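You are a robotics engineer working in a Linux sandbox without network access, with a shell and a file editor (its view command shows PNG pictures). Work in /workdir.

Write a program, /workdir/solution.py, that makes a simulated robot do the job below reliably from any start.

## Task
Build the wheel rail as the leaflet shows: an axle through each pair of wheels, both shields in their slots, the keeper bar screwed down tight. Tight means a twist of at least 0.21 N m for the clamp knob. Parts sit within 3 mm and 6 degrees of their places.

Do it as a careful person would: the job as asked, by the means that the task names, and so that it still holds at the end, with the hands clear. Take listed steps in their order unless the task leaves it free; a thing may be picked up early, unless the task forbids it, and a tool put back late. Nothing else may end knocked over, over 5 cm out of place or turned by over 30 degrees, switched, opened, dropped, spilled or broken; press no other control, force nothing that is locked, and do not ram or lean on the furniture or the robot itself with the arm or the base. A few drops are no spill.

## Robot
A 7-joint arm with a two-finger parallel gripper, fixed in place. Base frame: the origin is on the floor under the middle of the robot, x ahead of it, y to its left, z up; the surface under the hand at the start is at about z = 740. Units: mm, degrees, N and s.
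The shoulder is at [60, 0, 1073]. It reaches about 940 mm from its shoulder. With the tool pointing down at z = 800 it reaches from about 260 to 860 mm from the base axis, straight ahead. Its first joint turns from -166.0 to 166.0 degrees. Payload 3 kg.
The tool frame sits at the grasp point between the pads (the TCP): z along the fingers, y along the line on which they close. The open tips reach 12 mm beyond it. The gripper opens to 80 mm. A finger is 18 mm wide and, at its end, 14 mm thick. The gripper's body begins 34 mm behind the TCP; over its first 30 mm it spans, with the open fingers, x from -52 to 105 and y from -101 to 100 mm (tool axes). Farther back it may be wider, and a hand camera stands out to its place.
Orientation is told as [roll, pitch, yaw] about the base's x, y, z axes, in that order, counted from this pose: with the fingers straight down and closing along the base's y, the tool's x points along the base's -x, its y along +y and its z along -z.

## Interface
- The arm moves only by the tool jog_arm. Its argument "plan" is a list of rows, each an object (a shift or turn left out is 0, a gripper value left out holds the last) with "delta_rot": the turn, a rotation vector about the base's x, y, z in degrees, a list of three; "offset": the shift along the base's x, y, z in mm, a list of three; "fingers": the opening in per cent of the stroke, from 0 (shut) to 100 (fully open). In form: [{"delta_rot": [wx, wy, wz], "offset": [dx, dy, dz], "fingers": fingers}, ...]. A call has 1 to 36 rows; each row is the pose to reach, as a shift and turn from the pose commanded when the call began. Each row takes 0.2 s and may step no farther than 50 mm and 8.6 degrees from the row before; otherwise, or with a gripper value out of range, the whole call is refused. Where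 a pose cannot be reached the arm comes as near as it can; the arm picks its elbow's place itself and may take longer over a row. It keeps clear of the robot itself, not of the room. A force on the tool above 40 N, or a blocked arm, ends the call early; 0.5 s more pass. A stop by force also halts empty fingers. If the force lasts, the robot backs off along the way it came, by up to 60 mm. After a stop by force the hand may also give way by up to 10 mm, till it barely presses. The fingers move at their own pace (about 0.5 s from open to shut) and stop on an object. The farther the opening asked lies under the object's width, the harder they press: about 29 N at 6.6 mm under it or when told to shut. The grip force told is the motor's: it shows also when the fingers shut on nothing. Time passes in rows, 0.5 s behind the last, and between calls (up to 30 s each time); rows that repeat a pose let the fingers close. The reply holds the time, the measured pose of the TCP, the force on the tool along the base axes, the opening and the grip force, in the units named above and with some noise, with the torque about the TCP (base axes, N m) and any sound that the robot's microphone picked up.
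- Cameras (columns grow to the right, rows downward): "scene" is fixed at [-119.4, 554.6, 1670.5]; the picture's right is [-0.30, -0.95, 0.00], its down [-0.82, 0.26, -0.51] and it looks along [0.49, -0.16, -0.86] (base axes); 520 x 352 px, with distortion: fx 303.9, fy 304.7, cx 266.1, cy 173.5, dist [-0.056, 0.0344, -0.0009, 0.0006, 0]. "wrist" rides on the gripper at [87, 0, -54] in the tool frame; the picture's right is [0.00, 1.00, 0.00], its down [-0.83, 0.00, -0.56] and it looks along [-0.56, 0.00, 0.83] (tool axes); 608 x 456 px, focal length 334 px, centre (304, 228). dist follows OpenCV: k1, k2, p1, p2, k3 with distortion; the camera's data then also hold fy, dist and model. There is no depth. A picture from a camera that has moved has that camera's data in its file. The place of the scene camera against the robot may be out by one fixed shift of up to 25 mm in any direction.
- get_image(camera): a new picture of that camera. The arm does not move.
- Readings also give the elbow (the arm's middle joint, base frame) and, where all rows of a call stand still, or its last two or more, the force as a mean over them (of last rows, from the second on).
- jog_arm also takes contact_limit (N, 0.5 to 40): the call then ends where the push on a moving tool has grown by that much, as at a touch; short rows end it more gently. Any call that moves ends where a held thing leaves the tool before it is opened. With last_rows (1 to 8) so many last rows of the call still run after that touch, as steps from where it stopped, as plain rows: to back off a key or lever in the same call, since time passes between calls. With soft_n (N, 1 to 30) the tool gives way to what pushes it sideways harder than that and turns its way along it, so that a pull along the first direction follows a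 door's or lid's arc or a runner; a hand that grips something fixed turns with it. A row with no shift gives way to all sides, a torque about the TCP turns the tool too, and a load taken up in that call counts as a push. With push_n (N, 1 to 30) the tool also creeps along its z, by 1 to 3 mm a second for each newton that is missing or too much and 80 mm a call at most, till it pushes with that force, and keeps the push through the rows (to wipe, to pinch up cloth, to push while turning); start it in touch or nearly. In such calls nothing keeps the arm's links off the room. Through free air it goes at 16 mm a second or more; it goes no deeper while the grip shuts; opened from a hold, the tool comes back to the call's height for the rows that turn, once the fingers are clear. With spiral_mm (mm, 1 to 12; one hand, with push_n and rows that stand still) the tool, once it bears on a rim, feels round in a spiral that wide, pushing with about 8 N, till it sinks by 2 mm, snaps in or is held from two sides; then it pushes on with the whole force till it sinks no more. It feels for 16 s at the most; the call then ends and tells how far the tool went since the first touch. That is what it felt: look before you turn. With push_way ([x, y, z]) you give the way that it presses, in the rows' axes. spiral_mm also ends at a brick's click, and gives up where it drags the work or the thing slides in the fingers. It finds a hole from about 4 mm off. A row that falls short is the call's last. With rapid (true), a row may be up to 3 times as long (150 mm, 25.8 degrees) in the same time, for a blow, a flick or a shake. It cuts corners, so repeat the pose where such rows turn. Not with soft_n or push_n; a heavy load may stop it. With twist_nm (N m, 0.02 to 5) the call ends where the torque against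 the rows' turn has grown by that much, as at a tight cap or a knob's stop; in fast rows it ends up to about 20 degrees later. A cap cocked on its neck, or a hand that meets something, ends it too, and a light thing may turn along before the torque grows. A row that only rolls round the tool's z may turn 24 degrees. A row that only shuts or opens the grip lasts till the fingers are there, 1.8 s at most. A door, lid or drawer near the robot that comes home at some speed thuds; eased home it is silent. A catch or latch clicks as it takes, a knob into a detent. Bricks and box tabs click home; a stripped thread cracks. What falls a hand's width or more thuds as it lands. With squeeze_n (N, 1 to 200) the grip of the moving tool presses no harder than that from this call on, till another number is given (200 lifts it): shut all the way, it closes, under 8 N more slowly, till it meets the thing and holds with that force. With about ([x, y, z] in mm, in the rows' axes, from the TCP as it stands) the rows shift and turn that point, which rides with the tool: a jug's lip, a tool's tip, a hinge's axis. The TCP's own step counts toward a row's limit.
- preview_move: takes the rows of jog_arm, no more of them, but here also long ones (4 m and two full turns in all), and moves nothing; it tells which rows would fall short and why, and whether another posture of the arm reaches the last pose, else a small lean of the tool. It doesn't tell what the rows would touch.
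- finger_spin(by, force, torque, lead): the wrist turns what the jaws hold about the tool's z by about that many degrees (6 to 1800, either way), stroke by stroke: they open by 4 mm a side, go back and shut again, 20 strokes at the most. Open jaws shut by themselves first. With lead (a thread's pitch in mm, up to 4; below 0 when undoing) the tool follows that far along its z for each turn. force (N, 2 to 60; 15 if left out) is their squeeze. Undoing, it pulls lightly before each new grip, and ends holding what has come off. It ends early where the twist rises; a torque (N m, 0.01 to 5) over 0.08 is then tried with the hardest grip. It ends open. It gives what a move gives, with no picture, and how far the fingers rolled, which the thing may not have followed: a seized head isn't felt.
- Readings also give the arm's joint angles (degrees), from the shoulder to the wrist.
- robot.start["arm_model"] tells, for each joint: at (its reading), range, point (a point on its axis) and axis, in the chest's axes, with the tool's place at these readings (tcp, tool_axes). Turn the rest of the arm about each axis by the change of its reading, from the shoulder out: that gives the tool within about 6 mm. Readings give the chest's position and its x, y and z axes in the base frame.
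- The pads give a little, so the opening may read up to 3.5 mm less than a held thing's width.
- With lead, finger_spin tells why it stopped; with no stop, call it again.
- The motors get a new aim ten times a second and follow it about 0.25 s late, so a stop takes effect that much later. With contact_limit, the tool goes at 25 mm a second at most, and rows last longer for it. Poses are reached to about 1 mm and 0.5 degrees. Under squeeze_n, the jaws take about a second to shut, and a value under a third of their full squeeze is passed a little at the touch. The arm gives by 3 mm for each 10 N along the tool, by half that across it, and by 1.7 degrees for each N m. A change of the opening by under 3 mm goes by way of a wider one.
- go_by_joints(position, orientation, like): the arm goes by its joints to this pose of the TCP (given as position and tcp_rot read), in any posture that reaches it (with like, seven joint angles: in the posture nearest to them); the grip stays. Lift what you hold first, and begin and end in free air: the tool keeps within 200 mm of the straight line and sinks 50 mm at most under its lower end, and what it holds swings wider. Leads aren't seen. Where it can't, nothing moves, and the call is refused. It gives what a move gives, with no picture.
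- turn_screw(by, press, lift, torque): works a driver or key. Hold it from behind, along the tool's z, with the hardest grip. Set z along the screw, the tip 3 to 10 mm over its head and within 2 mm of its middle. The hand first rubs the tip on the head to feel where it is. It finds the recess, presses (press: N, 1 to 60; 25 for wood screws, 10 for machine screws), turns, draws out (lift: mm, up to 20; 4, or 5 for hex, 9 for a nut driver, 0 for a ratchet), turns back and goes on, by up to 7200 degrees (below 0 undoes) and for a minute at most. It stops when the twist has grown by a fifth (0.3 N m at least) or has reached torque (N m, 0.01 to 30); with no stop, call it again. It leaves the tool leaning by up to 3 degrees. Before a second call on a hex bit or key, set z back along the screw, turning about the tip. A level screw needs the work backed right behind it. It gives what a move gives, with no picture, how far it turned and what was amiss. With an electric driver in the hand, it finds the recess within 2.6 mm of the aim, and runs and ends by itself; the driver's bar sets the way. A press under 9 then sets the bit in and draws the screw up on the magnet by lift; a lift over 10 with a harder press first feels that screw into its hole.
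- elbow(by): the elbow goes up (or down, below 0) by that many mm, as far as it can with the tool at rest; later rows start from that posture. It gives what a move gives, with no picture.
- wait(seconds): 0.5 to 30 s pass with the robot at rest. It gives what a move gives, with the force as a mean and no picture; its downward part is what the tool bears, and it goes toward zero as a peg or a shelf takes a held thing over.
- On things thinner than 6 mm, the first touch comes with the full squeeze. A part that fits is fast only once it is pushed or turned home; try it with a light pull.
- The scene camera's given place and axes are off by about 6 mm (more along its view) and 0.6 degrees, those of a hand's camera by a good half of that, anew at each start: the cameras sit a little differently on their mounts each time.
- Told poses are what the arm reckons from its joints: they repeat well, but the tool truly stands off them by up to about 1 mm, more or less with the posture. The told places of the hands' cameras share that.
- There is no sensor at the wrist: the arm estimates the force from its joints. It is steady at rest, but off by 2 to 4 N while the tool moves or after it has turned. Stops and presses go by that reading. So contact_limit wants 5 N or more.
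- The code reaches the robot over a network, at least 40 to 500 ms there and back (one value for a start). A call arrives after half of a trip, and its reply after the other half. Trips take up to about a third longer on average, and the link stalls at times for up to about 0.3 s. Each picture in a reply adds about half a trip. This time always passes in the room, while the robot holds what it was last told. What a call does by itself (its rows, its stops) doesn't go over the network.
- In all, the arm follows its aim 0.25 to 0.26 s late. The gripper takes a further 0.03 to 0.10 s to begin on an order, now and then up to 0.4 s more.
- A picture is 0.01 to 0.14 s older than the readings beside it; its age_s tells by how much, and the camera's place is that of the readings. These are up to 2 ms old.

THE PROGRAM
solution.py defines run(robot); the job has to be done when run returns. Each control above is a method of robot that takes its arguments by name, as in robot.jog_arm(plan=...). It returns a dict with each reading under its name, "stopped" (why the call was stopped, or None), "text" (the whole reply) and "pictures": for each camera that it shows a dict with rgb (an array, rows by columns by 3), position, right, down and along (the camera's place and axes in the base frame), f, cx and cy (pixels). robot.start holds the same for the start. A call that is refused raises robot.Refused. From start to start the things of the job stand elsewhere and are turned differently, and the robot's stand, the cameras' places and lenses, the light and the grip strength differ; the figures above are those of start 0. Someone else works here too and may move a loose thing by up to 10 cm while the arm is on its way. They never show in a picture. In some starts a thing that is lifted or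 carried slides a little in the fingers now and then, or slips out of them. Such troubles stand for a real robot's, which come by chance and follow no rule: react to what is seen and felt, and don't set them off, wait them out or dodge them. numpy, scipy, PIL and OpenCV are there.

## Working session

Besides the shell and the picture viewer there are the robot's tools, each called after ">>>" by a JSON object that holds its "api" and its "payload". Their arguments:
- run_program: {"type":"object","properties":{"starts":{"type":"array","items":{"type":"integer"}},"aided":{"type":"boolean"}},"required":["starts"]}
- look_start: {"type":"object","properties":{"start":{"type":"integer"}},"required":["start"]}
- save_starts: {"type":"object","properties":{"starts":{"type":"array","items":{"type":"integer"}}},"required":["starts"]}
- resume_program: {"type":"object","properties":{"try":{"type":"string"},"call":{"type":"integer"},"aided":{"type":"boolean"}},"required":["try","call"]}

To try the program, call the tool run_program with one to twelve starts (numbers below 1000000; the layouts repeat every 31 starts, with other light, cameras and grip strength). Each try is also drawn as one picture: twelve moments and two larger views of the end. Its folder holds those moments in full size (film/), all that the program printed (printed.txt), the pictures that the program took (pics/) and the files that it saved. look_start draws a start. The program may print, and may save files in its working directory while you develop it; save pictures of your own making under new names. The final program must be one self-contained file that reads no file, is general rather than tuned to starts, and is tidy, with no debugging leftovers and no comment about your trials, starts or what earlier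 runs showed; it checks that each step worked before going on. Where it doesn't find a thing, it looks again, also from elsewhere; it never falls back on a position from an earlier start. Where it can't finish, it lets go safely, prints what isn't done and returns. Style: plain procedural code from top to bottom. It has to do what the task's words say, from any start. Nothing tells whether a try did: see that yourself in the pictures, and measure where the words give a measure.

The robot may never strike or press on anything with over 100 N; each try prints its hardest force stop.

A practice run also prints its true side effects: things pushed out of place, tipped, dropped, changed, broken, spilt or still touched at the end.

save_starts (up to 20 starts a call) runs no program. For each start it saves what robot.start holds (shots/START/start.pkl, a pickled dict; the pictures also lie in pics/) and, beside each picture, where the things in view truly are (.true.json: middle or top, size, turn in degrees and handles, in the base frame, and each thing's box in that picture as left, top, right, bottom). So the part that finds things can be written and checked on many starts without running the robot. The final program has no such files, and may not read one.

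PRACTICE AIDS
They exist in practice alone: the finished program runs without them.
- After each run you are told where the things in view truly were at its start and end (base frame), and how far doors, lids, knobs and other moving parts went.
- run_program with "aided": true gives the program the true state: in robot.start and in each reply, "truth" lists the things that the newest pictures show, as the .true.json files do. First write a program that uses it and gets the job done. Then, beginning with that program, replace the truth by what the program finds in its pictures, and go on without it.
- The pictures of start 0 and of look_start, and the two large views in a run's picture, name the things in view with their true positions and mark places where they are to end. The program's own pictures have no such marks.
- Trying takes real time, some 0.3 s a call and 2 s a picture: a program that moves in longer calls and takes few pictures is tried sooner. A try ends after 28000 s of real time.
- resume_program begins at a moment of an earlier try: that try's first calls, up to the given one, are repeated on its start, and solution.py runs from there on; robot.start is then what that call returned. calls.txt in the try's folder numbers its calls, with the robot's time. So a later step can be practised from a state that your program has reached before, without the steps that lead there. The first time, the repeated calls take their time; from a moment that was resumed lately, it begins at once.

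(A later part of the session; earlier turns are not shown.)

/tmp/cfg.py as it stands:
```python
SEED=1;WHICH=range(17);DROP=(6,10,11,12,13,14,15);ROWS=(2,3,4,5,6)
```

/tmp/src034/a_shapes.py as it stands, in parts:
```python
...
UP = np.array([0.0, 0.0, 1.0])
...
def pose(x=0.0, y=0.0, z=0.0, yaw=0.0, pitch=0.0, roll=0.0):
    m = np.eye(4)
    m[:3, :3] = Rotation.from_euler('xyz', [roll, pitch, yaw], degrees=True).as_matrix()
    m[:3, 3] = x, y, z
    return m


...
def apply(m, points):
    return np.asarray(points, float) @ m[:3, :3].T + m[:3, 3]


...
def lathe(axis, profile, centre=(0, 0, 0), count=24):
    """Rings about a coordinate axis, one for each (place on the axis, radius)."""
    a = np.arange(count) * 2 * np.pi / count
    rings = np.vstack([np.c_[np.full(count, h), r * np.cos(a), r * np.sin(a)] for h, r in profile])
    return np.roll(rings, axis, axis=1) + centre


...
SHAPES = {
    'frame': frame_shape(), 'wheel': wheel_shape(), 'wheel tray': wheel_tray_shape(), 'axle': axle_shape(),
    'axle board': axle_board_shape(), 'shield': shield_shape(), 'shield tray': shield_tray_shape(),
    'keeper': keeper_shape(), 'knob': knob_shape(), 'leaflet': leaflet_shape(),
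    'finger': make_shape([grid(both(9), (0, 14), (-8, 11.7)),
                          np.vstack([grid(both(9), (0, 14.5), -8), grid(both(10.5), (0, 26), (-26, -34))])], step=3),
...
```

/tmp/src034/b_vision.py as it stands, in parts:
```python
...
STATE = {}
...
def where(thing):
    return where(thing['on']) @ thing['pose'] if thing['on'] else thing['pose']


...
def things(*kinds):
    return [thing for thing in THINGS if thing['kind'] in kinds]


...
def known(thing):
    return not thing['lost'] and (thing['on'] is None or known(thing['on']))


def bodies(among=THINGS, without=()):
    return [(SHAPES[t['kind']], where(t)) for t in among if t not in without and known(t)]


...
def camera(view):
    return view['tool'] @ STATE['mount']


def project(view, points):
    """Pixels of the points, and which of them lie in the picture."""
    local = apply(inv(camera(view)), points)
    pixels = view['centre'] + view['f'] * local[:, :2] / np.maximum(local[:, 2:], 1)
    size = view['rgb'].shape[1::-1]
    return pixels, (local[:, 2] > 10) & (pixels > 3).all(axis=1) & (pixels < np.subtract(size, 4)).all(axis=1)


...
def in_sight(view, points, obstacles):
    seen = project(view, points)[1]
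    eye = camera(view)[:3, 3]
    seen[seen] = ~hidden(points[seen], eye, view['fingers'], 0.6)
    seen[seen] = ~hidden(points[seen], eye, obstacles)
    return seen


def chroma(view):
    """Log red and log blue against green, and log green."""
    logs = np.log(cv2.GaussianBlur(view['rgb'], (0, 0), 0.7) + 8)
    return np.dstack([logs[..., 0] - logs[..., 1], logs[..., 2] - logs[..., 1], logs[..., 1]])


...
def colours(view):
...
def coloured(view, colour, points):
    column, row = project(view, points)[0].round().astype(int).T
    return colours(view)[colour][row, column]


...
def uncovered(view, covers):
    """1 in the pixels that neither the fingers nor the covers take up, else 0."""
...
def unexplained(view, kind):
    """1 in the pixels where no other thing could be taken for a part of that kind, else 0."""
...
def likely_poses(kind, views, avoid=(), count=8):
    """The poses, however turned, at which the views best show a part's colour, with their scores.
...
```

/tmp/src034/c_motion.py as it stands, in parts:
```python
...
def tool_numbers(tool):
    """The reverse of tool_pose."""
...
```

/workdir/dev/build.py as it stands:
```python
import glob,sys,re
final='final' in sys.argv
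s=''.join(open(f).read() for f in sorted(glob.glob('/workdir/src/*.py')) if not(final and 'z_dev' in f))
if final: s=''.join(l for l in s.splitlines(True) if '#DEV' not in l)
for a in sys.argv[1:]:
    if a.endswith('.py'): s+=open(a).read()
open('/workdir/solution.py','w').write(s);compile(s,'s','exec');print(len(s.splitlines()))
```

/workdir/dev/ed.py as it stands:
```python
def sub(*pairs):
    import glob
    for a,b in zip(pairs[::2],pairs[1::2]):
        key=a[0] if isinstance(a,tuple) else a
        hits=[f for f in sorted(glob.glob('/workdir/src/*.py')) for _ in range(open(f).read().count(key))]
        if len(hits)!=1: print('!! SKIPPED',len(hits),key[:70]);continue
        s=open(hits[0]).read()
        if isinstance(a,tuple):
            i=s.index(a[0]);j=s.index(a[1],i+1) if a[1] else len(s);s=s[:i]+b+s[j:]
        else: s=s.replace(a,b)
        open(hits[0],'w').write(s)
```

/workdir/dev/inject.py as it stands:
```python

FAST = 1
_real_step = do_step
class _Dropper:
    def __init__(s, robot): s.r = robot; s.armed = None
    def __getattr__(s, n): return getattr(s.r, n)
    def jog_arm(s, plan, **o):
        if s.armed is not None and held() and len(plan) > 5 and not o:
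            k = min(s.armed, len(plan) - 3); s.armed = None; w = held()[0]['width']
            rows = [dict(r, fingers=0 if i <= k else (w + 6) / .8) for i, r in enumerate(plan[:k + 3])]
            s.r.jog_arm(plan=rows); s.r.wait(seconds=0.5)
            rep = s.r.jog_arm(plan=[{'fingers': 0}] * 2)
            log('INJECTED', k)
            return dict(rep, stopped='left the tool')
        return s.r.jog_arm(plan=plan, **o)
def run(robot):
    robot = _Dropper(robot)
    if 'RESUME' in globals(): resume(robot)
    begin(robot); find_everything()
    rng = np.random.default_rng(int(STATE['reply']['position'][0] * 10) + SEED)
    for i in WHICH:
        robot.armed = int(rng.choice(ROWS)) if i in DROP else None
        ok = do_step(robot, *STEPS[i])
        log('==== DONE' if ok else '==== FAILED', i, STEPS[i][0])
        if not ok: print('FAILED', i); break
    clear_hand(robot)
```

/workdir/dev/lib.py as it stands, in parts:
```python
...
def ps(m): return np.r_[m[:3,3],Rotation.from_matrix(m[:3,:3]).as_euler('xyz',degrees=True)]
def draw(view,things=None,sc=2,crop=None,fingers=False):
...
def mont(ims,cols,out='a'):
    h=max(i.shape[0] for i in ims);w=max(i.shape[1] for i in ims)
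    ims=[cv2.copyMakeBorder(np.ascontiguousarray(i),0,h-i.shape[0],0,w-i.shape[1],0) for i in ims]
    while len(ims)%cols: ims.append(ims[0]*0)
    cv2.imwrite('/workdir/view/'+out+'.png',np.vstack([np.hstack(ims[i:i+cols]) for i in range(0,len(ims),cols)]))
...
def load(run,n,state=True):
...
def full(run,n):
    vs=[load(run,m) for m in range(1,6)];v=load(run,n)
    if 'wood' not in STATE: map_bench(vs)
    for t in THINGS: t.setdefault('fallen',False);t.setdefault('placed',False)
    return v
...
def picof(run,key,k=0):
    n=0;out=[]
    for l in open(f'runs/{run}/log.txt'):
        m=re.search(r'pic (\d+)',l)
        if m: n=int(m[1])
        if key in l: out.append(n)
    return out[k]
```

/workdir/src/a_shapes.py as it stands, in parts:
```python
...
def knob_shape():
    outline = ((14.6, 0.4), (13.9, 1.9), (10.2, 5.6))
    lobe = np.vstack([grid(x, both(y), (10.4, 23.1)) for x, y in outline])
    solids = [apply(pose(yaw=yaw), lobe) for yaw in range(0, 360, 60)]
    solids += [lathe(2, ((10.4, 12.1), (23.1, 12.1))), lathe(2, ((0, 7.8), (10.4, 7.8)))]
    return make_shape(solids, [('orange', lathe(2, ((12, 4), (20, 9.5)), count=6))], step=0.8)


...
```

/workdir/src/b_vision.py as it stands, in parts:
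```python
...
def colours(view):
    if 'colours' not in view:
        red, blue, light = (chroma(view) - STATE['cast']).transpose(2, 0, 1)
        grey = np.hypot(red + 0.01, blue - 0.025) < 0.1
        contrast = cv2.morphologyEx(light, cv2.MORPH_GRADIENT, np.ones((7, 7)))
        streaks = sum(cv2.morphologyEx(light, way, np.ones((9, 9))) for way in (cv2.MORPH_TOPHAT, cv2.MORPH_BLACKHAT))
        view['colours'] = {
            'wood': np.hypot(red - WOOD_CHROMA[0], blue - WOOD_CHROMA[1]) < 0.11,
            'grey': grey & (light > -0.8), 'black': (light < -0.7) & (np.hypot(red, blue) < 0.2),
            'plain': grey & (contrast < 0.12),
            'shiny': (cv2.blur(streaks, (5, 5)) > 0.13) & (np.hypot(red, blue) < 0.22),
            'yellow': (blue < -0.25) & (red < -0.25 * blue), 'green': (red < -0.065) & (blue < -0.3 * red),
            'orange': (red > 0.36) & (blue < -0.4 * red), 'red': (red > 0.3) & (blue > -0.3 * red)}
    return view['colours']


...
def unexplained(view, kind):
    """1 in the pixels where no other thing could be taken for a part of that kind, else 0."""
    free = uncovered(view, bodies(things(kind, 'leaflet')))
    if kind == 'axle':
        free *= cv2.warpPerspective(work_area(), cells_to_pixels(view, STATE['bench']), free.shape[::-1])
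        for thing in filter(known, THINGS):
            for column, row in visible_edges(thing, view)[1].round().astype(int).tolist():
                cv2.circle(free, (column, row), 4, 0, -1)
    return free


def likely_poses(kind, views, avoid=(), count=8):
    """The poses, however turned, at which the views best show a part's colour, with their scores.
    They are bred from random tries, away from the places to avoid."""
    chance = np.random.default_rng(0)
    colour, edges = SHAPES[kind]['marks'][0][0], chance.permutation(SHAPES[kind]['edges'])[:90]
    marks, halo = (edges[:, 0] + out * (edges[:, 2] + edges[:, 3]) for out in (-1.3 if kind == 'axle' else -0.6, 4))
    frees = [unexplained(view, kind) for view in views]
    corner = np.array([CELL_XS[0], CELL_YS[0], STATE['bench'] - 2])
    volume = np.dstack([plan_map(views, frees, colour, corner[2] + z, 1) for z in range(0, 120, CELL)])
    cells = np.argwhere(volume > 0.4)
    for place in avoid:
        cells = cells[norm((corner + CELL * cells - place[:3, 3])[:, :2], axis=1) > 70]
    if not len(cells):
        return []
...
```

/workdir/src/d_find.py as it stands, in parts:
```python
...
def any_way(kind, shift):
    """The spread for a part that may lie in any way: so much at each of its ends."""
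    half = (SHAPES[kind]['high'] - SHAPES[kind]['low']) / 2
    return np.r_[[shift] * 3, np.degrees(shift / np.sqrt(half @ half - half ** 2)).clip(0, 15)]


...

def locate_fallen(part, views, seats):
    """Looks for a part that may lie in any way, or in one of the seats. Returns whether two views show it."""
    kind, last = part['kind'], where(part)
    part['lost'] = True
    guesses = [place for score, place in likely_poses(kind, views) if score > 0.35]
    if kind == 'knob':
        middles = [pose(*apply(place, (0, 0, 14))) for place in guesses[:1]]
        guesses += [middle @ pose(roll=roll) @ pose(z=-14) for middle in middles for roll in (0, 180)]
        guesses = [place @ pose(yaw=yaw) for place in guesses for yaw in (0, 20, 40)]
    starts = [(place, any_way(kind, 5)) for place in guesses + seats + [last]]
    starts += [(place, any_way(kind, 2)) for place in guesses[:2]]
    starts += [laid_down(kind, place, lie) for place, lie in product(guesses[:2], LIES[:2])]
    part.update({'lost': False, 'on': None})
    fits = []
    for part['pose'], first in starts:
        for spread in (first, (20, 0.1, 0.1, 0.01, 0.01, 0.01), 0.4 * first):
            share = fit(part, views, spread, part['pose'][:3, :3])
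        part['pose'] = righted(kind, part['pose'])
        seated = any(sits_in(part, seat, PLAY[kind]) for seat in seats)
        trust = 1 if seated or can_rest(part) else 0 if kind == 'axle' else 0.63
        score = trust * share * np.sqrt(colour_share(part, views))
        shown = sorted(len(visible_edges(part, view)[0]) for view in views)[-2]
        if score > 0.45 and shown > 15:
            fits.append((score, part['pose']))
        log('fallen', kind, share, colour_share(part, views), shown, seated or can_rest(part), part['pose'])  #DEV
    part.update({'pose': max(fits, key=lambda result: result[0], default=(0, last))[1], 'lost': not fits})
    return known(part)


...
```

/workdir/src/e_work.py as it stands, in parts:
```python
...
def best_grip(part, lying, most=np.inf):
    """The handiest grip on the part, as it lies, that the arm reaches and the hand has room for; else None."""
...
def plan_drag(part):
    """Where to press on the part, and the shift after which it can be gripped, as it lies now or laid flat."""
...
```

```bash
cd /workdir; sed -n '/INJECTED 6/,/nowhere/p' runs/036_start9/log.txt | grep -v "    \. " | awk '$2!="fallen" || $4>0.4' | cut -c1-110 | tr '\n' '|' | cut -c1-2500; echo; sed -n '/DONE 14/,$p' runs/036_start5/log.txt | grep "sought\|TROUBLE\|gripped\|====\|INJ\|measure knob\|dragg\|lowered" | cut -c1-130;  cat > /tmp/t.py <<'EOF'
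exec(open('dev/lib.py').read())
ims=[]
for run,key,k,d,kind in (('036_start9','nowhere',0,-1,'wheel'),('036_start7','sought keeper',0,0,'keeper'),('036_start7','did not get the shield',0,0,'shield'),('036_start5','sought knob',1,0,'knob'),('036_start5','did not get the knob',0,0,'knob'),('036_start5','did not get the knob',0,3,'knob')):
    n=picof(run,key,k)+d;print(n)
    v=full(run,n);ims.append(draw(v,things(kind),1))
mont(ims,3)
EOF
python /tmp/t.py
```

```text
379 INJECTED 6|385 TROUBLE the wheel has slipped out of the fingers [733.0 6.30 882.2 -179.8 0.50 -89.7] 0.00|385   pic 57|390   pic 58|392   pic 59|395   pic 60|395 measure frame 0.77 0.97 [-0.15 -0.16 -0.00 0.00 -0.00 -0.01]|395 measure wheel tray 0.86 1.00 [-1.02 0.74 -0.00 -0.00 0.00 -0.11]|395 fallen wheel 0.44 0.00 96 True [707.5 -114.7 785.8 5.68 0.00 -92.5]|395 fallen wheel 0.56 0.00 0 False [595.7 230.0 779.3 0.14 0.00 -84.5]|395 fallen wheel 0.41 0.00 36 True [655.4 251.5 778.0 -1.34 0.00 -87.0]|402   pic 61|404   pic 62|406   pic 63|406 measure frame 0.85 0.91 [0.28 -0.37 -0.00 -0.00 -0.00 0.07]|406 measure wheel tray 0.83 1.00 [0.62 -0.45 0.00 0.00 0.00 0.16]|413   pic 64|416   pic 65|419 straightened [-7.4, 36.8, -45.9, 70.6, 10.7, 100.8, -9.4] [-21.2, 31.6, -23.9, 70.4, -0.6, 100.3, -2.6]|422   pic 66|424   pic 67|427   pic 68|437   pic 69|440   pic 70|443   pic 71|446   pic 72|449   pic 73|451   pic 74|456   pic 75|456 TROUBLE the wheel is nowhere to be seen [387.6 277.9 1099.9 171.6 -19.9 -138.3] 79.90|

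1113 ==== DONE 14 keeper
1116 measure knob 0.24 0.00 [-4.50 -3.13 0.00 -0.00 0.00 -0.14]
1116 TROUBLE the knob is not where it should be [596.1 319.2 902.3 -180.0 -25.9 -149.3] 79.50
1142 sought knob True [544.3 370.7 742.0 -27.6 9.67 174.4]
1154 measure knob 0.54 0.79 [-0.23 0.13 -0.20 -0.37 0.37 0.91]
1158 measure knob 0.49 0.75 [-0.16 -0.01 0.26 0.83 0.59 0.92]
1166 gripped knob 24.60 [0.11 -0.25 0.40] [601.9 37.0 763.9 18.7 -1.74 -4.78] True
1168 INJECTED 6
1174 TROUBLE the knob has slipped out of the fingers [516.8 446.2 881.4 -169.7 -4.10 -87.2] 0.00
1183 sought knob True [490.6 483.5 788.0 13.1 0.74 3.06]
1183 dragging [490.8 480.6 826.5 180.0 0.00 -176.9] [-18.9 6.44 -0.01]
1220 sought knob True [491.0 479.6 789.6 -5.80 -3.92 45.8]
1220 TROUBLE the hand cannot get at the knob [454.8 541.1 916.3 -159.2 -14.1 -136.9] 79.80
1238 measure knob 0.92 1.00 [-0.48 -0.18 -0.00 0.00 0.00 -0.63]
1241 measure knob 0.76 1.00 [-0.21 0.32 -0.12 0.16 0.10 -0.58]
1246 gripped knob 24.80 [0.67 0.23 0.44] [845.2 9.73 761.5 -5.06 -1.60 -18.1] True
1258 lowered 0 6.81
1263 ==== DONE 15 knob
1272 sought knob True [493.7 483.4 788.9 -17.1 8.63 162.4]
1272 dragging [491.0 480.5 828.5 180.0 0.00 -17.6] [-18.9 6.43 -0.01]
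1311 sought knob True [499.1 488.0 798.3 -61.9 -2.92 129.8]
1324 measure knob 0.49 0.79 [1.53 0.27 -0.31 -0.57 -3.32 -1.35]
1327 measure knob 0.46 0.78 [0.82 0.70 -0.20 2.51 -2.67 -4.64]
1334 gripped knob 24.00 [-0.69 -0.06 -0.26] [643.0 48.5 819.4 17.2 -4.79 -24.5] True
1343 lowered 0 14.87
1352 lowered 1.20 14.37
1360 lowered 2 13.57
1368 lowered 3 12.97
1368 TROUBLE the knob does not go onto its stud [664.2 326.8 810.9 179.4 -35.9 -18.6] 12.20
1376 lowered 0 1.77
1383 measure knob 0.46 0.75 [3.19 -3.33 0.16 0.03 0.02 -2.67]
1386 measure knob 0.44 0.62 [0.02 -0.32 -3.34 0.03 -0.01 0.50]
1391 gripped knob 30.10 [0.45 0.30 -0.55] [478.9 44.1 763.7 27.2 0.01 -0.05] True
1392 TROUBLE the fingers did not get the knob [404.4 333.5 763.2 -179.9 0.00 -108.9] 39.10
1456 TROUBLE the knob is nowhere to be seen [55.9 430.2 1100.1 171.8 -20.1 -87.9] 80.00
1534 TROUBLE the knob is nowhere to be seen [56.4 429.7 1099.8 171.8 -19.8 -88.0] 80.00
1534 ==== FAILED 16 knob
74
189
151
154
174
177
```

View /workdir/view/a.png

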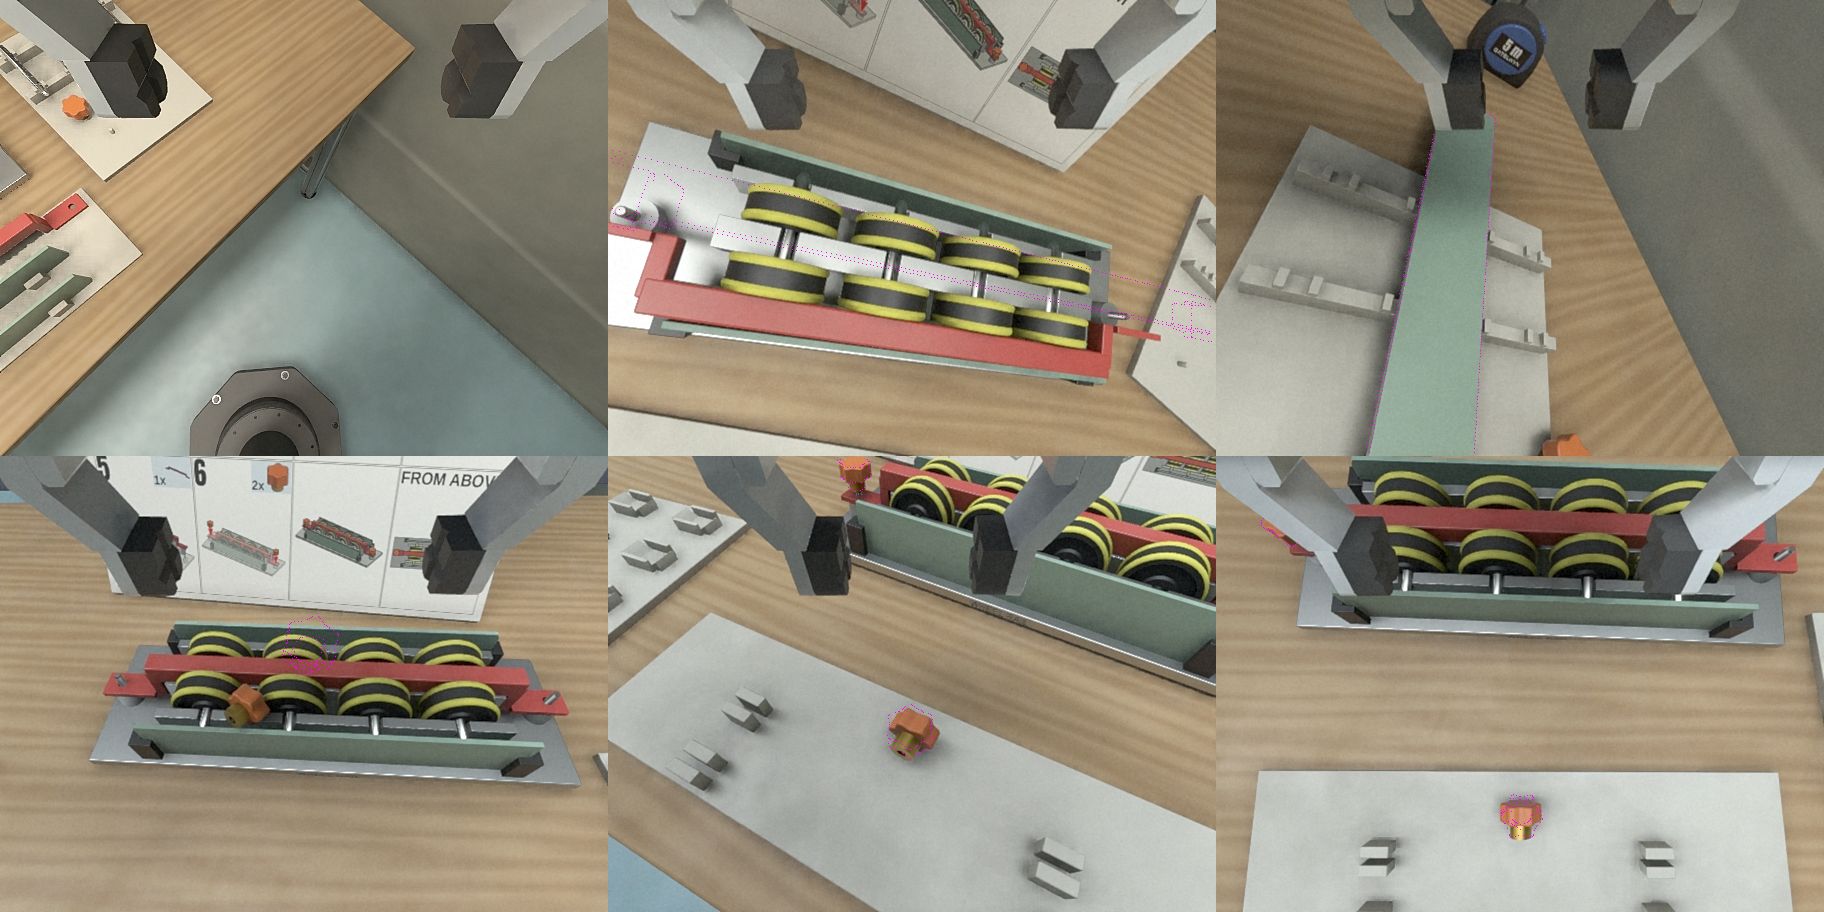

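```bash
cd /workdir; cat dev/t_seek2.py; cat > /tmp/t.py <<'EOF'
exec(open('dev/lib.py').read())
ims=[]
for run,ns in (('036_start5',(175,176,177)),('036_start5',(152,153,154))):
    vs=[full(run,n) for n in ns]
    k=[t for t in things('knob') if t['lost']][0]
    P=likely_poses('knob',vs)
    for s,p in P[:4]: print(round(s,2),ps(p))
    c=apply(P[0][1],(0,0,14))
    for v in vs:
        x,y=project(v,c[None])[0][0].astype(int)
        ch=(chroma(v)-STATE['cast'])
        for im in (v['rgb'][...,::-1],np.dstack([colours(v)['yellow'],colours(v)['red'],colours(v)['orange']])*255.,np.dstack([ch[...,0]*300]*3),np.dstack([-ch[...,1]*250]*3)):
            ims.append(cv2.resize(im[y-36:y+36,x-36:x+36].clip(0,255).astype('B')[::-1,::-1],None,fx=2,fy=2,interpolation=0))
mont(ims,12)
EOF
python /tmp/t.py;  sed -n '/^1392 TROUBLE/,/^1456/p' runs/036_start5/log.txt | grep fallen | head -24 | cut -c1-90
```

```text
exec(open('dev/lib.py').read())
import re
cases=[]
for run in sorted(glob.glob('runs/02[2-9]_*')+glob.glob('runs/0[3-9]*')):
    if not os.path.exists(run+'/log.txt'): continue
    pics=[]
    for l in open(run+'/log.txt'):
        m=re.search(r'pic (\d+)',l)
        if m: pics.append(int(m[1]))
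        m=re.search(r'sought (\w+) True \[(.*)\]',l)
        if m:
            v=list(map(float,m[2].split()))
            if (not cases or norm(np.subtract(cases[-1][3][:3],v[:3]))>25) and v[0]<950: cases.append((run[5:],pics[-3:],m[1],v))
cases+=[('023_start11',[59,60,61],'axle',[447,437,763,0,0,0]),('030_start1',[73,74,75],'shield',[375,398,742,90,0,-45]),('030_start2',[71,72,73],'shield',[449,364,742,90,0,-40]),
('030_start7',[61,62,63],'axle',[597,328,744,0,0,19]),('030_start7',[53,54,55],'axle',[590,325,744,0,0,7]),('030_start12',[58,59,60],'axle',[830,358,744,0,0,-133]),('030_start15',[43,44,45],'axle',[687,361,744,0,0,-125])]
cases=[c for c in cases if c[2] in sys.argv[1:]]
log=lambda *a:0
out=[]
for k,(run,ns,kind,v) in enumerate(cases):
    try: vs=[load(run,n) for n in ns]; full(run,ns[-1])
    except Exception as e: continue
    part=min([t for t in things(kind) if not t['placed']],key=lambda t:(not t['lost'] and not t['fallen'],norm(where(t)[:3,3]-v[:3])));lose(part);part['on']=None;part['pose']=OUT_OF_SIGHT
    t=time.time();ok=locate_fallen(part,vs,[]); d=norm(where(part)[:3,3]-v[:3])
    out.append(int(d) if ok else -1)
    if not ok or d>3: print(run,ns[-1],kind,sum(project(w,[v[:3]])[1][0] for w in vs),np.round(v).astype(int),ps(where(part)).round().astype(int) if ok else None)
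print(out,round(time.time()-t,1))
0.56 [404.99 333.13 769.07 171.   -22.69  92.88]
0.57 [408.34 334.62 772.84 152.61  -7.16 -78.23]
0.57 [412.63 329.64 764.83 139.05  21.01 -93.5 ]
0.56 [ 405.51  333.93  769.87  177.08    7.53 -104.15]
0.64 [ 498.    476.13  815.19  138.53    4.11 -119.56]
0.64 [ 493.35  474.35  810.92 -163.57  -42.47   51.31]
0.63 [ 493.15  482.01  813.97 -179.63  -16.18   52.65]
0.63 [496.52 482.66 792.77 -26.49   0.81 106.19]
1401 fallen knob 0.48 0.72 94 True [405.4 334.9 769.6 173.7 -9.43 -80.3]
1401 fallen knob 0.43 0.67 99 True [404.0 334.9 772.3 179.4 -11.3 -104.2]
1401 fallen knob 0.43 0.72 97 True [404.7 335.6 770.7 174.9 -9.75 -133.8]
1401 fallen knob 0.43 0.78 72 False [408.5 339.7 739.9 -26.8 17.8 -177.5]
1401 fallen knob 0.35 0.83 72 False [412.4 340.9 740.5 -7.07 36.7 -157.3]
1401 fallen knob 0.38 0.78 69 False [410.1 337.5 745.7 0.25 29.3 -141.6]
1401 fallen knob 0.33 0.42 112 True [404.5 334.3 772.0 166.0 -32.6 73.4]
1401 fallen knob 0.40 0.64 100 False [399.9 326.4 766.3 179.9 -23.3 54.4]
1401 fallen knob 0.43 0.67 106 False [397.3 326.3 767.0 -166.3 -33.3 28.5]
1401 fallen knob 0.45 0.67 96 True [404.8 335.0 768.3 178.1 -8.27 -111.1]
1401 fallen knob 0.44 0.67 102 True [405.2 334.6 768.9 -173.8 -13.0 -133.7]
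1401 fallen knob 0.45 0.72 101 True [405.2 334.9 768.9 -174.3 -9.92 -142.5]
1401 fallen knob 0.45 0.67 106 False [401.0 340.8 767.4 -158.1 -21.1 -128.7]
1401 fallen knob 0.39 0.69 102 False [402.4 339.8 768.9 -158.1 -18.7 -133.9]
1401 fallen knob 0.40 0.69 113 True [403.0 336.8 771.8 -158.6 -5.30 -154.7]
1401 fallen knob 0.36 0.69 100 False [396.9 330.3 767.8 151.1 -9.54 85.7]
1401 fallen knob 0.36 0.67 103 False [400.1 332.9 774.8 139.2 -30.2 80.0]
1401 fallen knob 0.35 0.72 100 False [391.2 331.7 766.8 144.5 -38.1 62.2]
1401 fallen knob 0.45 0.67 100 False [410.4 329.5 766.2 145.3 15.8 -94.3]
1401 fallen knob 0.40 0.70 92 False [411.3 327.8 764.0 144.2 5.08 -115.1]
1401 fallen knob 0.45 0.64 91 False [413.8 327.8 763.4 127.1 -19.1 -131.0]
1401 fallen knob 0.37 0.42 88 False [396.8 322.6 756.8 -157.2 -41.4 43.9]
1401 fallen knob 0.33 0.72 110 True [402.7 326.2 769.1 -126.5 -35.6 14.6]
1401 fallen knob 0.42 0.69 99 False [402.4 323.0 765.3 -132.3 -16.7 2.44]
```

View /workdir/view/a.png

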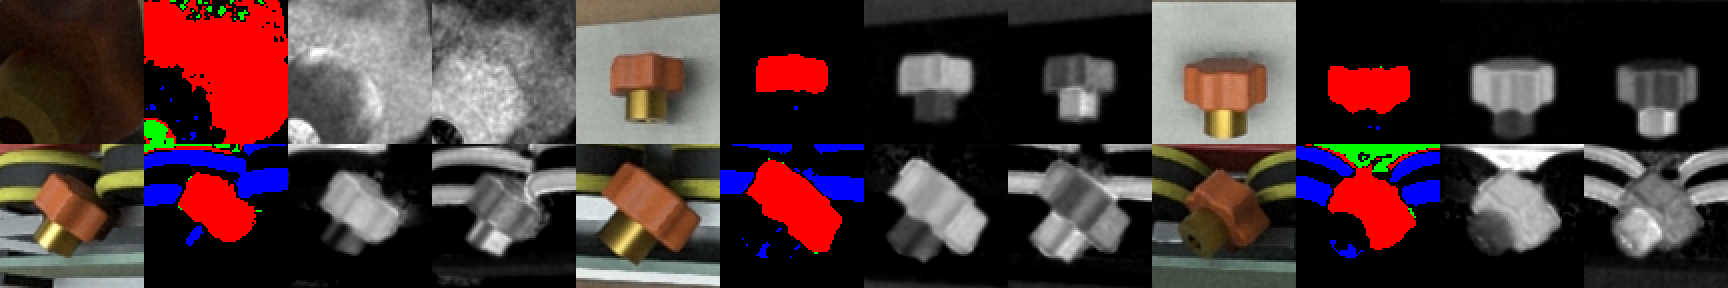

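```bash
cd /workdir; cat > /tmp/e.py <<'EOF'
exec(open('dev/ed.py').read())
sub("""            'orange': (red > 0.36) & (blue < -0.4 * red), 'red': (red > 0.3) & (blue > -0.3 * red)}
""","""            'orange or brass': (red > 0.36) & (blue < -0.4 * red) | (red > 0.13) & (blue < -0.48),
            'red': (red > 0.3) & (blue > -0.3 * red)}
""",
"[('orange', lathe(2, ((12, 4), (20, 9.5)), count=6))]","[('orange or brass', lathe(2, ((3, 3), (12, 4), (20, 9.5)), count=6))]")
EOF
python /tmp/e.py; sed -i "s/^cases=\[c for/cases=[c for c in cases if c[0]!='036_start5' or c[2]!='knob']+[('036_start5',[176,177,178],'knob',[402,332,758,90,0,0]),('036_start5',[152,153,154],'knob',[490,480,790,0,0,0])]\n&/" dev/t_seek2.py; python dev/t_seek2.py knob
cat > /tmp/t.py <<'EOF'
exec(open('dev/lib.py').read())
ims=[]
for run in ('035_start120','035_start102','035_start101','035_start94','036_start5','036_start7'):
  for n in (2,6):
    v=full(run,n); im=v['rgb'][...,::-1].astype('B').copy(); im[colours(v)['orange or brass']]=(255,0,0); ims.append(cv2.resize(im[::-1,::-1],None,fx=.7,fy=.7,interpolation=cv2.INTER_AREA)) if n==6 else 0
    if n==6: w=load(run,3,False); im=w['rgb'][...,::-1].astype('B').copy(); im[colours(w)['orange or brass']]=(255,0,0); ims.append(cv2.resize(im[::-1,::-1],None,fx=.7,fy=.7,interpolation=cv2.INTER_AREA))
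mont(ims,4)
EOF
sed -i 's/for n in (2,6)/for n in (6,)/' /tmp/t.py; python /tmp/t.py
```

```text
024_start18 121 knob 3 [668  30 753  90  -6 -53] [ 657   20  764 -174  -10    5]
024_start18 130 knob 3 [698 -56 753  92  -6 -58] [677 -54 748  25 -65 113]
025_start47 74 knob 3 [ 701 -136  744    4   -5   17] [ 699 -138  741   -2   -1 -102]
026_start83 83 knob 3 [328 657 774   0   0  98] [327 657 807 178   1 158]
036_start5 178 knob 3 [402 332 758  90   0   0] [ 403  333  770 -180   -1  -43]
036_start5 154 knob 3 [490 480 790   0   0   0] [490 486 789  -5 -16 105]
[0, 0, 0, 0, 2, 0, 0, 0, 0, 0, 18, 22, 0, 0, 0, 4, 1, 0, 33, 0, 0, 0, 0, 0, 0, 0, 11, 6] 7.3
```

View /workdir/view/a.png

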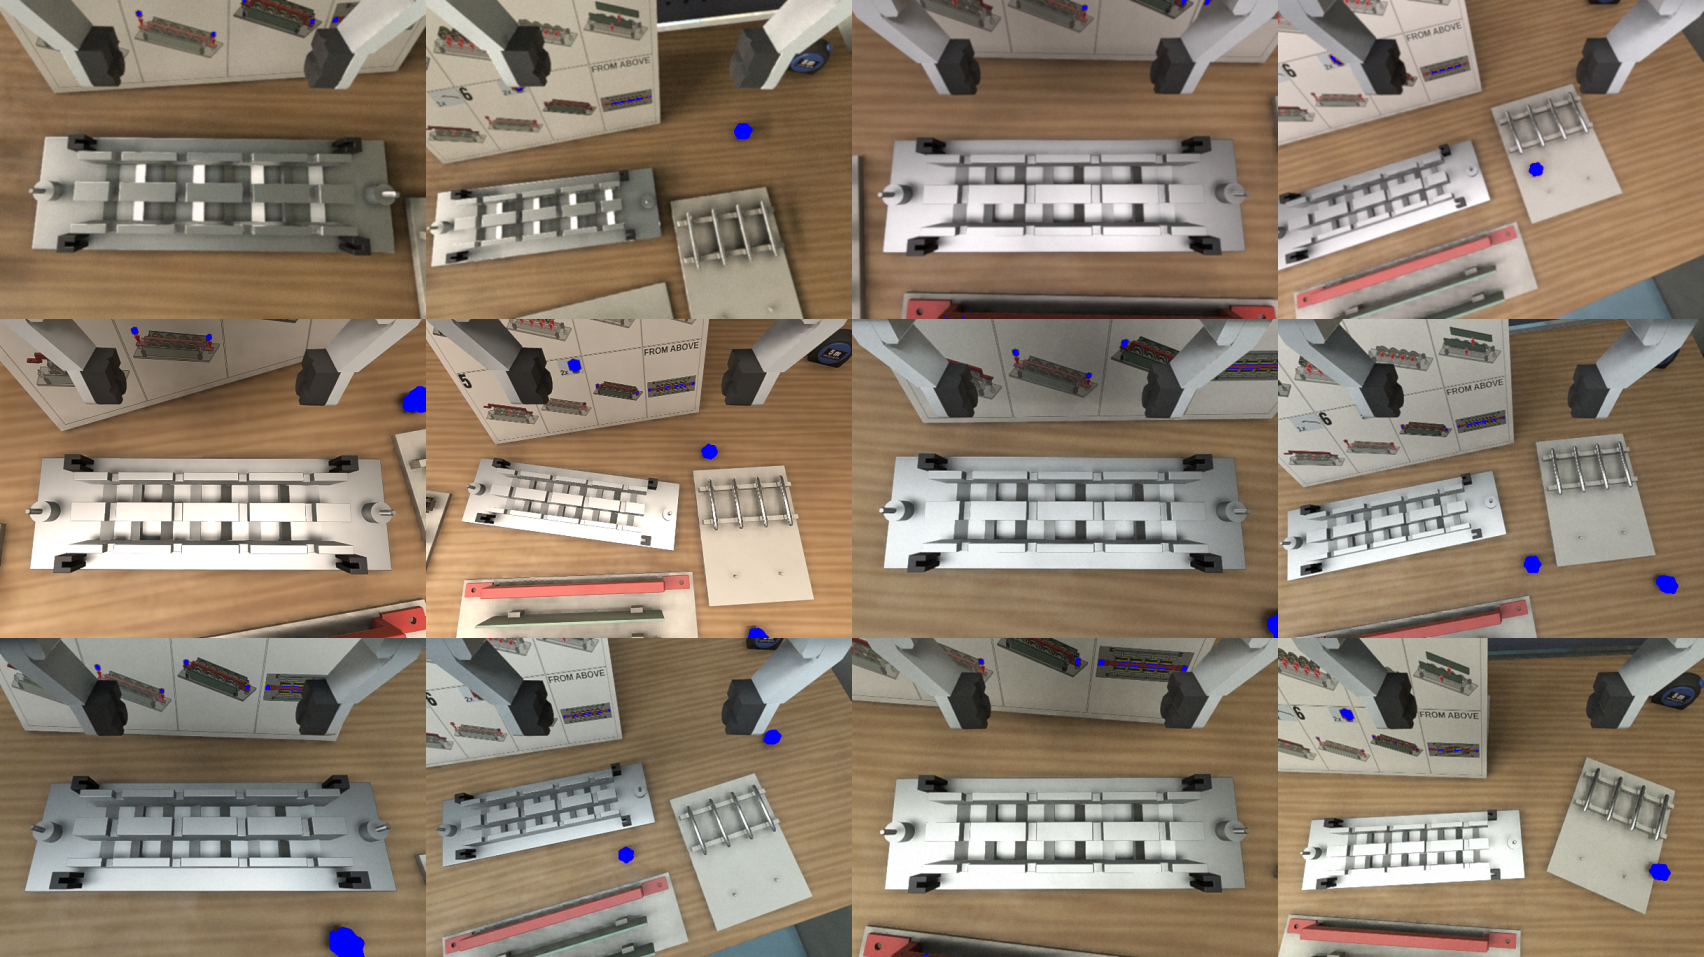

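```bash
cd /workdir; cat > /tmp/e.py <<'EOF'
exec(open('dev/ed.py').read())
sub("""            'orange or brass': (red > 0.36) & (blue < -0.4 * red) | (red > 0.13) & (blue < -0.48),
            'red': (red > 0.3) & (blue > -0.3 * red)}
""","""            'orange': (red > 0.36) & (blue < -0.4 * red), 'red': (red > 0.3) & (blue > -0.3 * red),
            'brass': (red > 0.1) & (blue < -0.4) & (blue < -1.7 * red)}
""",
"[('orange or brass', lathe(2, ((3, 3), (12, 4), (20, 9.5)), count=6))]","[('orange', lathe(2, ((12, 4), (20, 9.5)), count=6))]",
"""    colour, edges = SHAPES[kind]['marks'][0][0], chance.permutation(SHAPES[kind]['edges'])[:90]
""","""    colour, edges = SHAPES[kind]['marks'][0][0], SHAPES[kind]['edges']
    edges = chance.permutation(edges[edges[:, 0, 2] > 10] if kind == 'knob' else edges)[:90]
""",
("""        middles = [pose(*apply(place, (0, 0, 14)))""","    starts = [(place, any_way(kind, 5))"),
"""        guesses += [pose(*apply(place, 17 * UP) - 17 * UP) for place in guesses[:1]]
        guesses = [with_boss(place, views) @ pose(yaw=yaw) for place in guesses for yaw in (0, 20, 40)]
""",
"def locate_fallen(",'''def with_boss(place, views):
    """Of a knob's two poses with the head there, the one whose boss shows more brass, else the upright one."""
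    def brass(way):
        points = apply(way, lathe(2, [(3, 5)], count=6))
        return 2 * way[2, 2] + sum(coloured(view, 'brass', points[in_sight(view, points, [])]).sum() for view in views)

    return max(place, place @ pose(z=33.5, roll=180), key=brass)


def locate_fallen(''')
EOF
python /tmp/e.py; python dev/t_seek2.py knob
```

```text
025_start47 74 knob 3 [ 701 -136  744    4   -5   17] [ 699 -138  741    0    2   18]
036_start5 178 knob 3 [402 332 758  90   0   0] [393 324 757  88   2 134]
036_start5 154 knob 3 [490 480 790   0   0   0] [476 480 804 -97   3 -83]
[0, 0, 0, 0, 0, 0, 0, 0, 0, 0, 0, 0, 0, 0, 0, 4, 0, 0, 0, 0, 0, 0, 1, 0, 0, 0, 12, 19] 7.6
```

```bash
cd /workdir; cat > /tmp/t.py <<'EOF'
exec(open('dev/lib.py').read())
run='036_start9'
vs=[load(run,n) for n in range(58,75)];full(run,74)
print([ (round(s,2),ps(p)) for s,p in likely_poses('wheel',vs)][:3])
ims=[]
for v in vs:
    p,ok=project(v,np.array([[864,146,767.]]))
    if ok[0]:
        x,y=p[0].astype(int);im=np.pad(v['rgb'][...,::-1]*(0.6+0.4*unexplained(v,'wheel')[...,None]),((60,60),(60,60),(0,0)))[y:y+120,x:x+120]
        ims.append(cv2.resize(im.astype('B')[::-1,::-1],None,fx=2,fy=2))
mont(ims,6)
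EOF
python /tmp/t.py; cat > /tmp/e.py <<'EOF'
exec(open('dev/ed.py').read())
sub("""    free = uncovered(view, bodies(things(kind, 'leaflet')))
""","""    drawings = [(shape, place @ pose(0, 26, 39)) for shape, place in bodies(things('leaflet'))]
    free = uncovered(view, bodies(things(kind)) + drawings)
""")
EOF
python /tmp/e.py; python /tmp/t.py
```

```text
[(np.float32(0.34), array([862.12, 146.57, 768.05,  55.99,  15.79, 128.37])), (np.float32(0.33), array([859.53, 146.18, 770.8 ,  47.61,  11.64, 121.62])), (np.float32(0.32), array([863.28, 147.39, 766.92, -92.23,  45.94, 175.86]))]
[(np.float32(0.59), array([ 862.36,  146.19,  768.64, -109.86,  -32.88,   34.07])), (np.float32(0.58), array([860.09, 145.59, 771.82, 131.59,   8.09, -91.57])), (np.float32(0.56), array([ 862.69,  146.64,  769.41, -115.83,  -45.88,   38.23]))]
```

View /workdir/view/a.png

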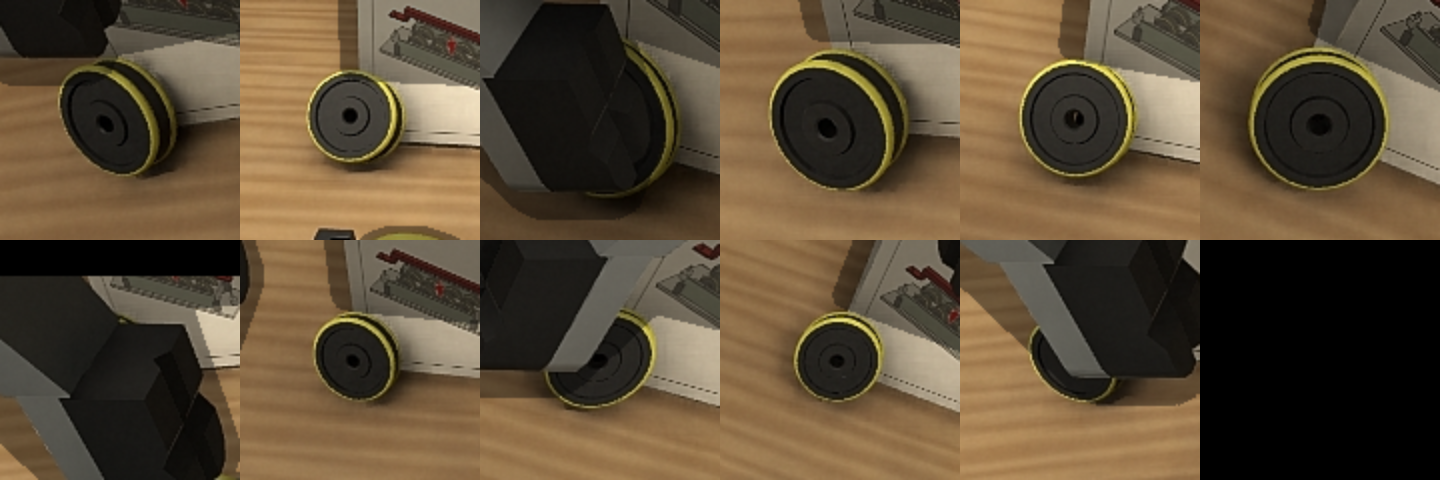

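```bash
cd /workdir; cat > /tmp/t.py <<'EOF'
exec(open('dev/lib.py').read())
run='036_start9'
vs=[load(run,n) for n in (61,62,63)];full(run,63)
print([project(v,np.array([[864,146,767.]])) for v in vs],[camera(v)[:3,3] for v in vs])
w=[t for t in things('wheel') if t['lost']][0]
print(locate_fallen(w,vs,[]),ps(where(w)))
if known(w):
  g=best_grip(w,where(w));print(g and tool_numbers(g['tool']))
  if not g: print(plan_drag(w))
EOF
python /tmp/t.py
```

```text
[(array([[313.66, 189.13]]), array([ True])), (array([[302.59, 279.14]]), array([ True])), (array([[291.27, 189.32]]), array([ True]))] [array([756.96,  32.6 , 993.9 ]), array([ 642.18,  105.6 , 1010.34]), array([724.78, 214.74, 994.27])]
fallen wheel 0.91 0.85 104 True [864.79 146.31 765.83 -40.98  -0.   -97.7 ]
fallen wheel 0.92 0.86 101 True [864.7  146.3  765.97  40.68   0.    82.91]
fallen wheel 0.48 0.5 84 False [855.07 147.17 771.49  51.38   0.    87.74]
fallen wheel 0.88 0.88 106 True [864.51 146.14 766.36 -41.16   0.   -97.76]
fallen wheel 0.76 0.82 75 True [865.46 146.62 765.18  51.23   0.    74.84]
fallen wheel 0.86 0.83 100 True [866.33 145.58 764.05 -50.39   0.   -86.12]
fallen wheel 0.69 0.7 82 True [862.47 146.18 768.24 -50.13   0.   -59.88]
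fallen wheel 0.79 0.86 97 False [866.46 145.73 763.79  53.25  -0.    98.39]
fallen wheel 0.36 0.0 0 False [730.28   5.84 861.38  12.21   0.    82.88]
fallen wheel 0.79 0.83 100 True [864.01 146.1  766.5  -44.45   0.   -96.76]
fallen wheel 0.61 0.65 110 True [861.68 145.86 769.36  45.53  -0.    96.97]
fallen wheel 0.55 0.56 113 True [862.45 145.97 767.93   0.01   0.    74.87]
fallen wheel 0.54 0.26 88 False [871.1  145.13 750.16  89.99  -0.   -43.  ]
fallen wheel 0.57 0.5 112 True [862.9  146.05 767.91  -0.04   0.   -82.93]
fallen wheel 0.54 0.37 93 False [ 866.27  145.75  750.11   89.98    0.   -165.  ]
True [864.7  146.3  765.97  40.68   0.    82.91]
[817.39  10.23 770.75 -37.    20.55  -9.8 ]
```

```bash
cd /workdir; echo "SEED=2;WHICH=(14,15,16);DROP=(15,16);ROWS=(4,5,6,7,8,9)" > /tmp/cfg.py; python dev/build.py dev/inject.py /tmp/cfg.py
```

```text
1871
```

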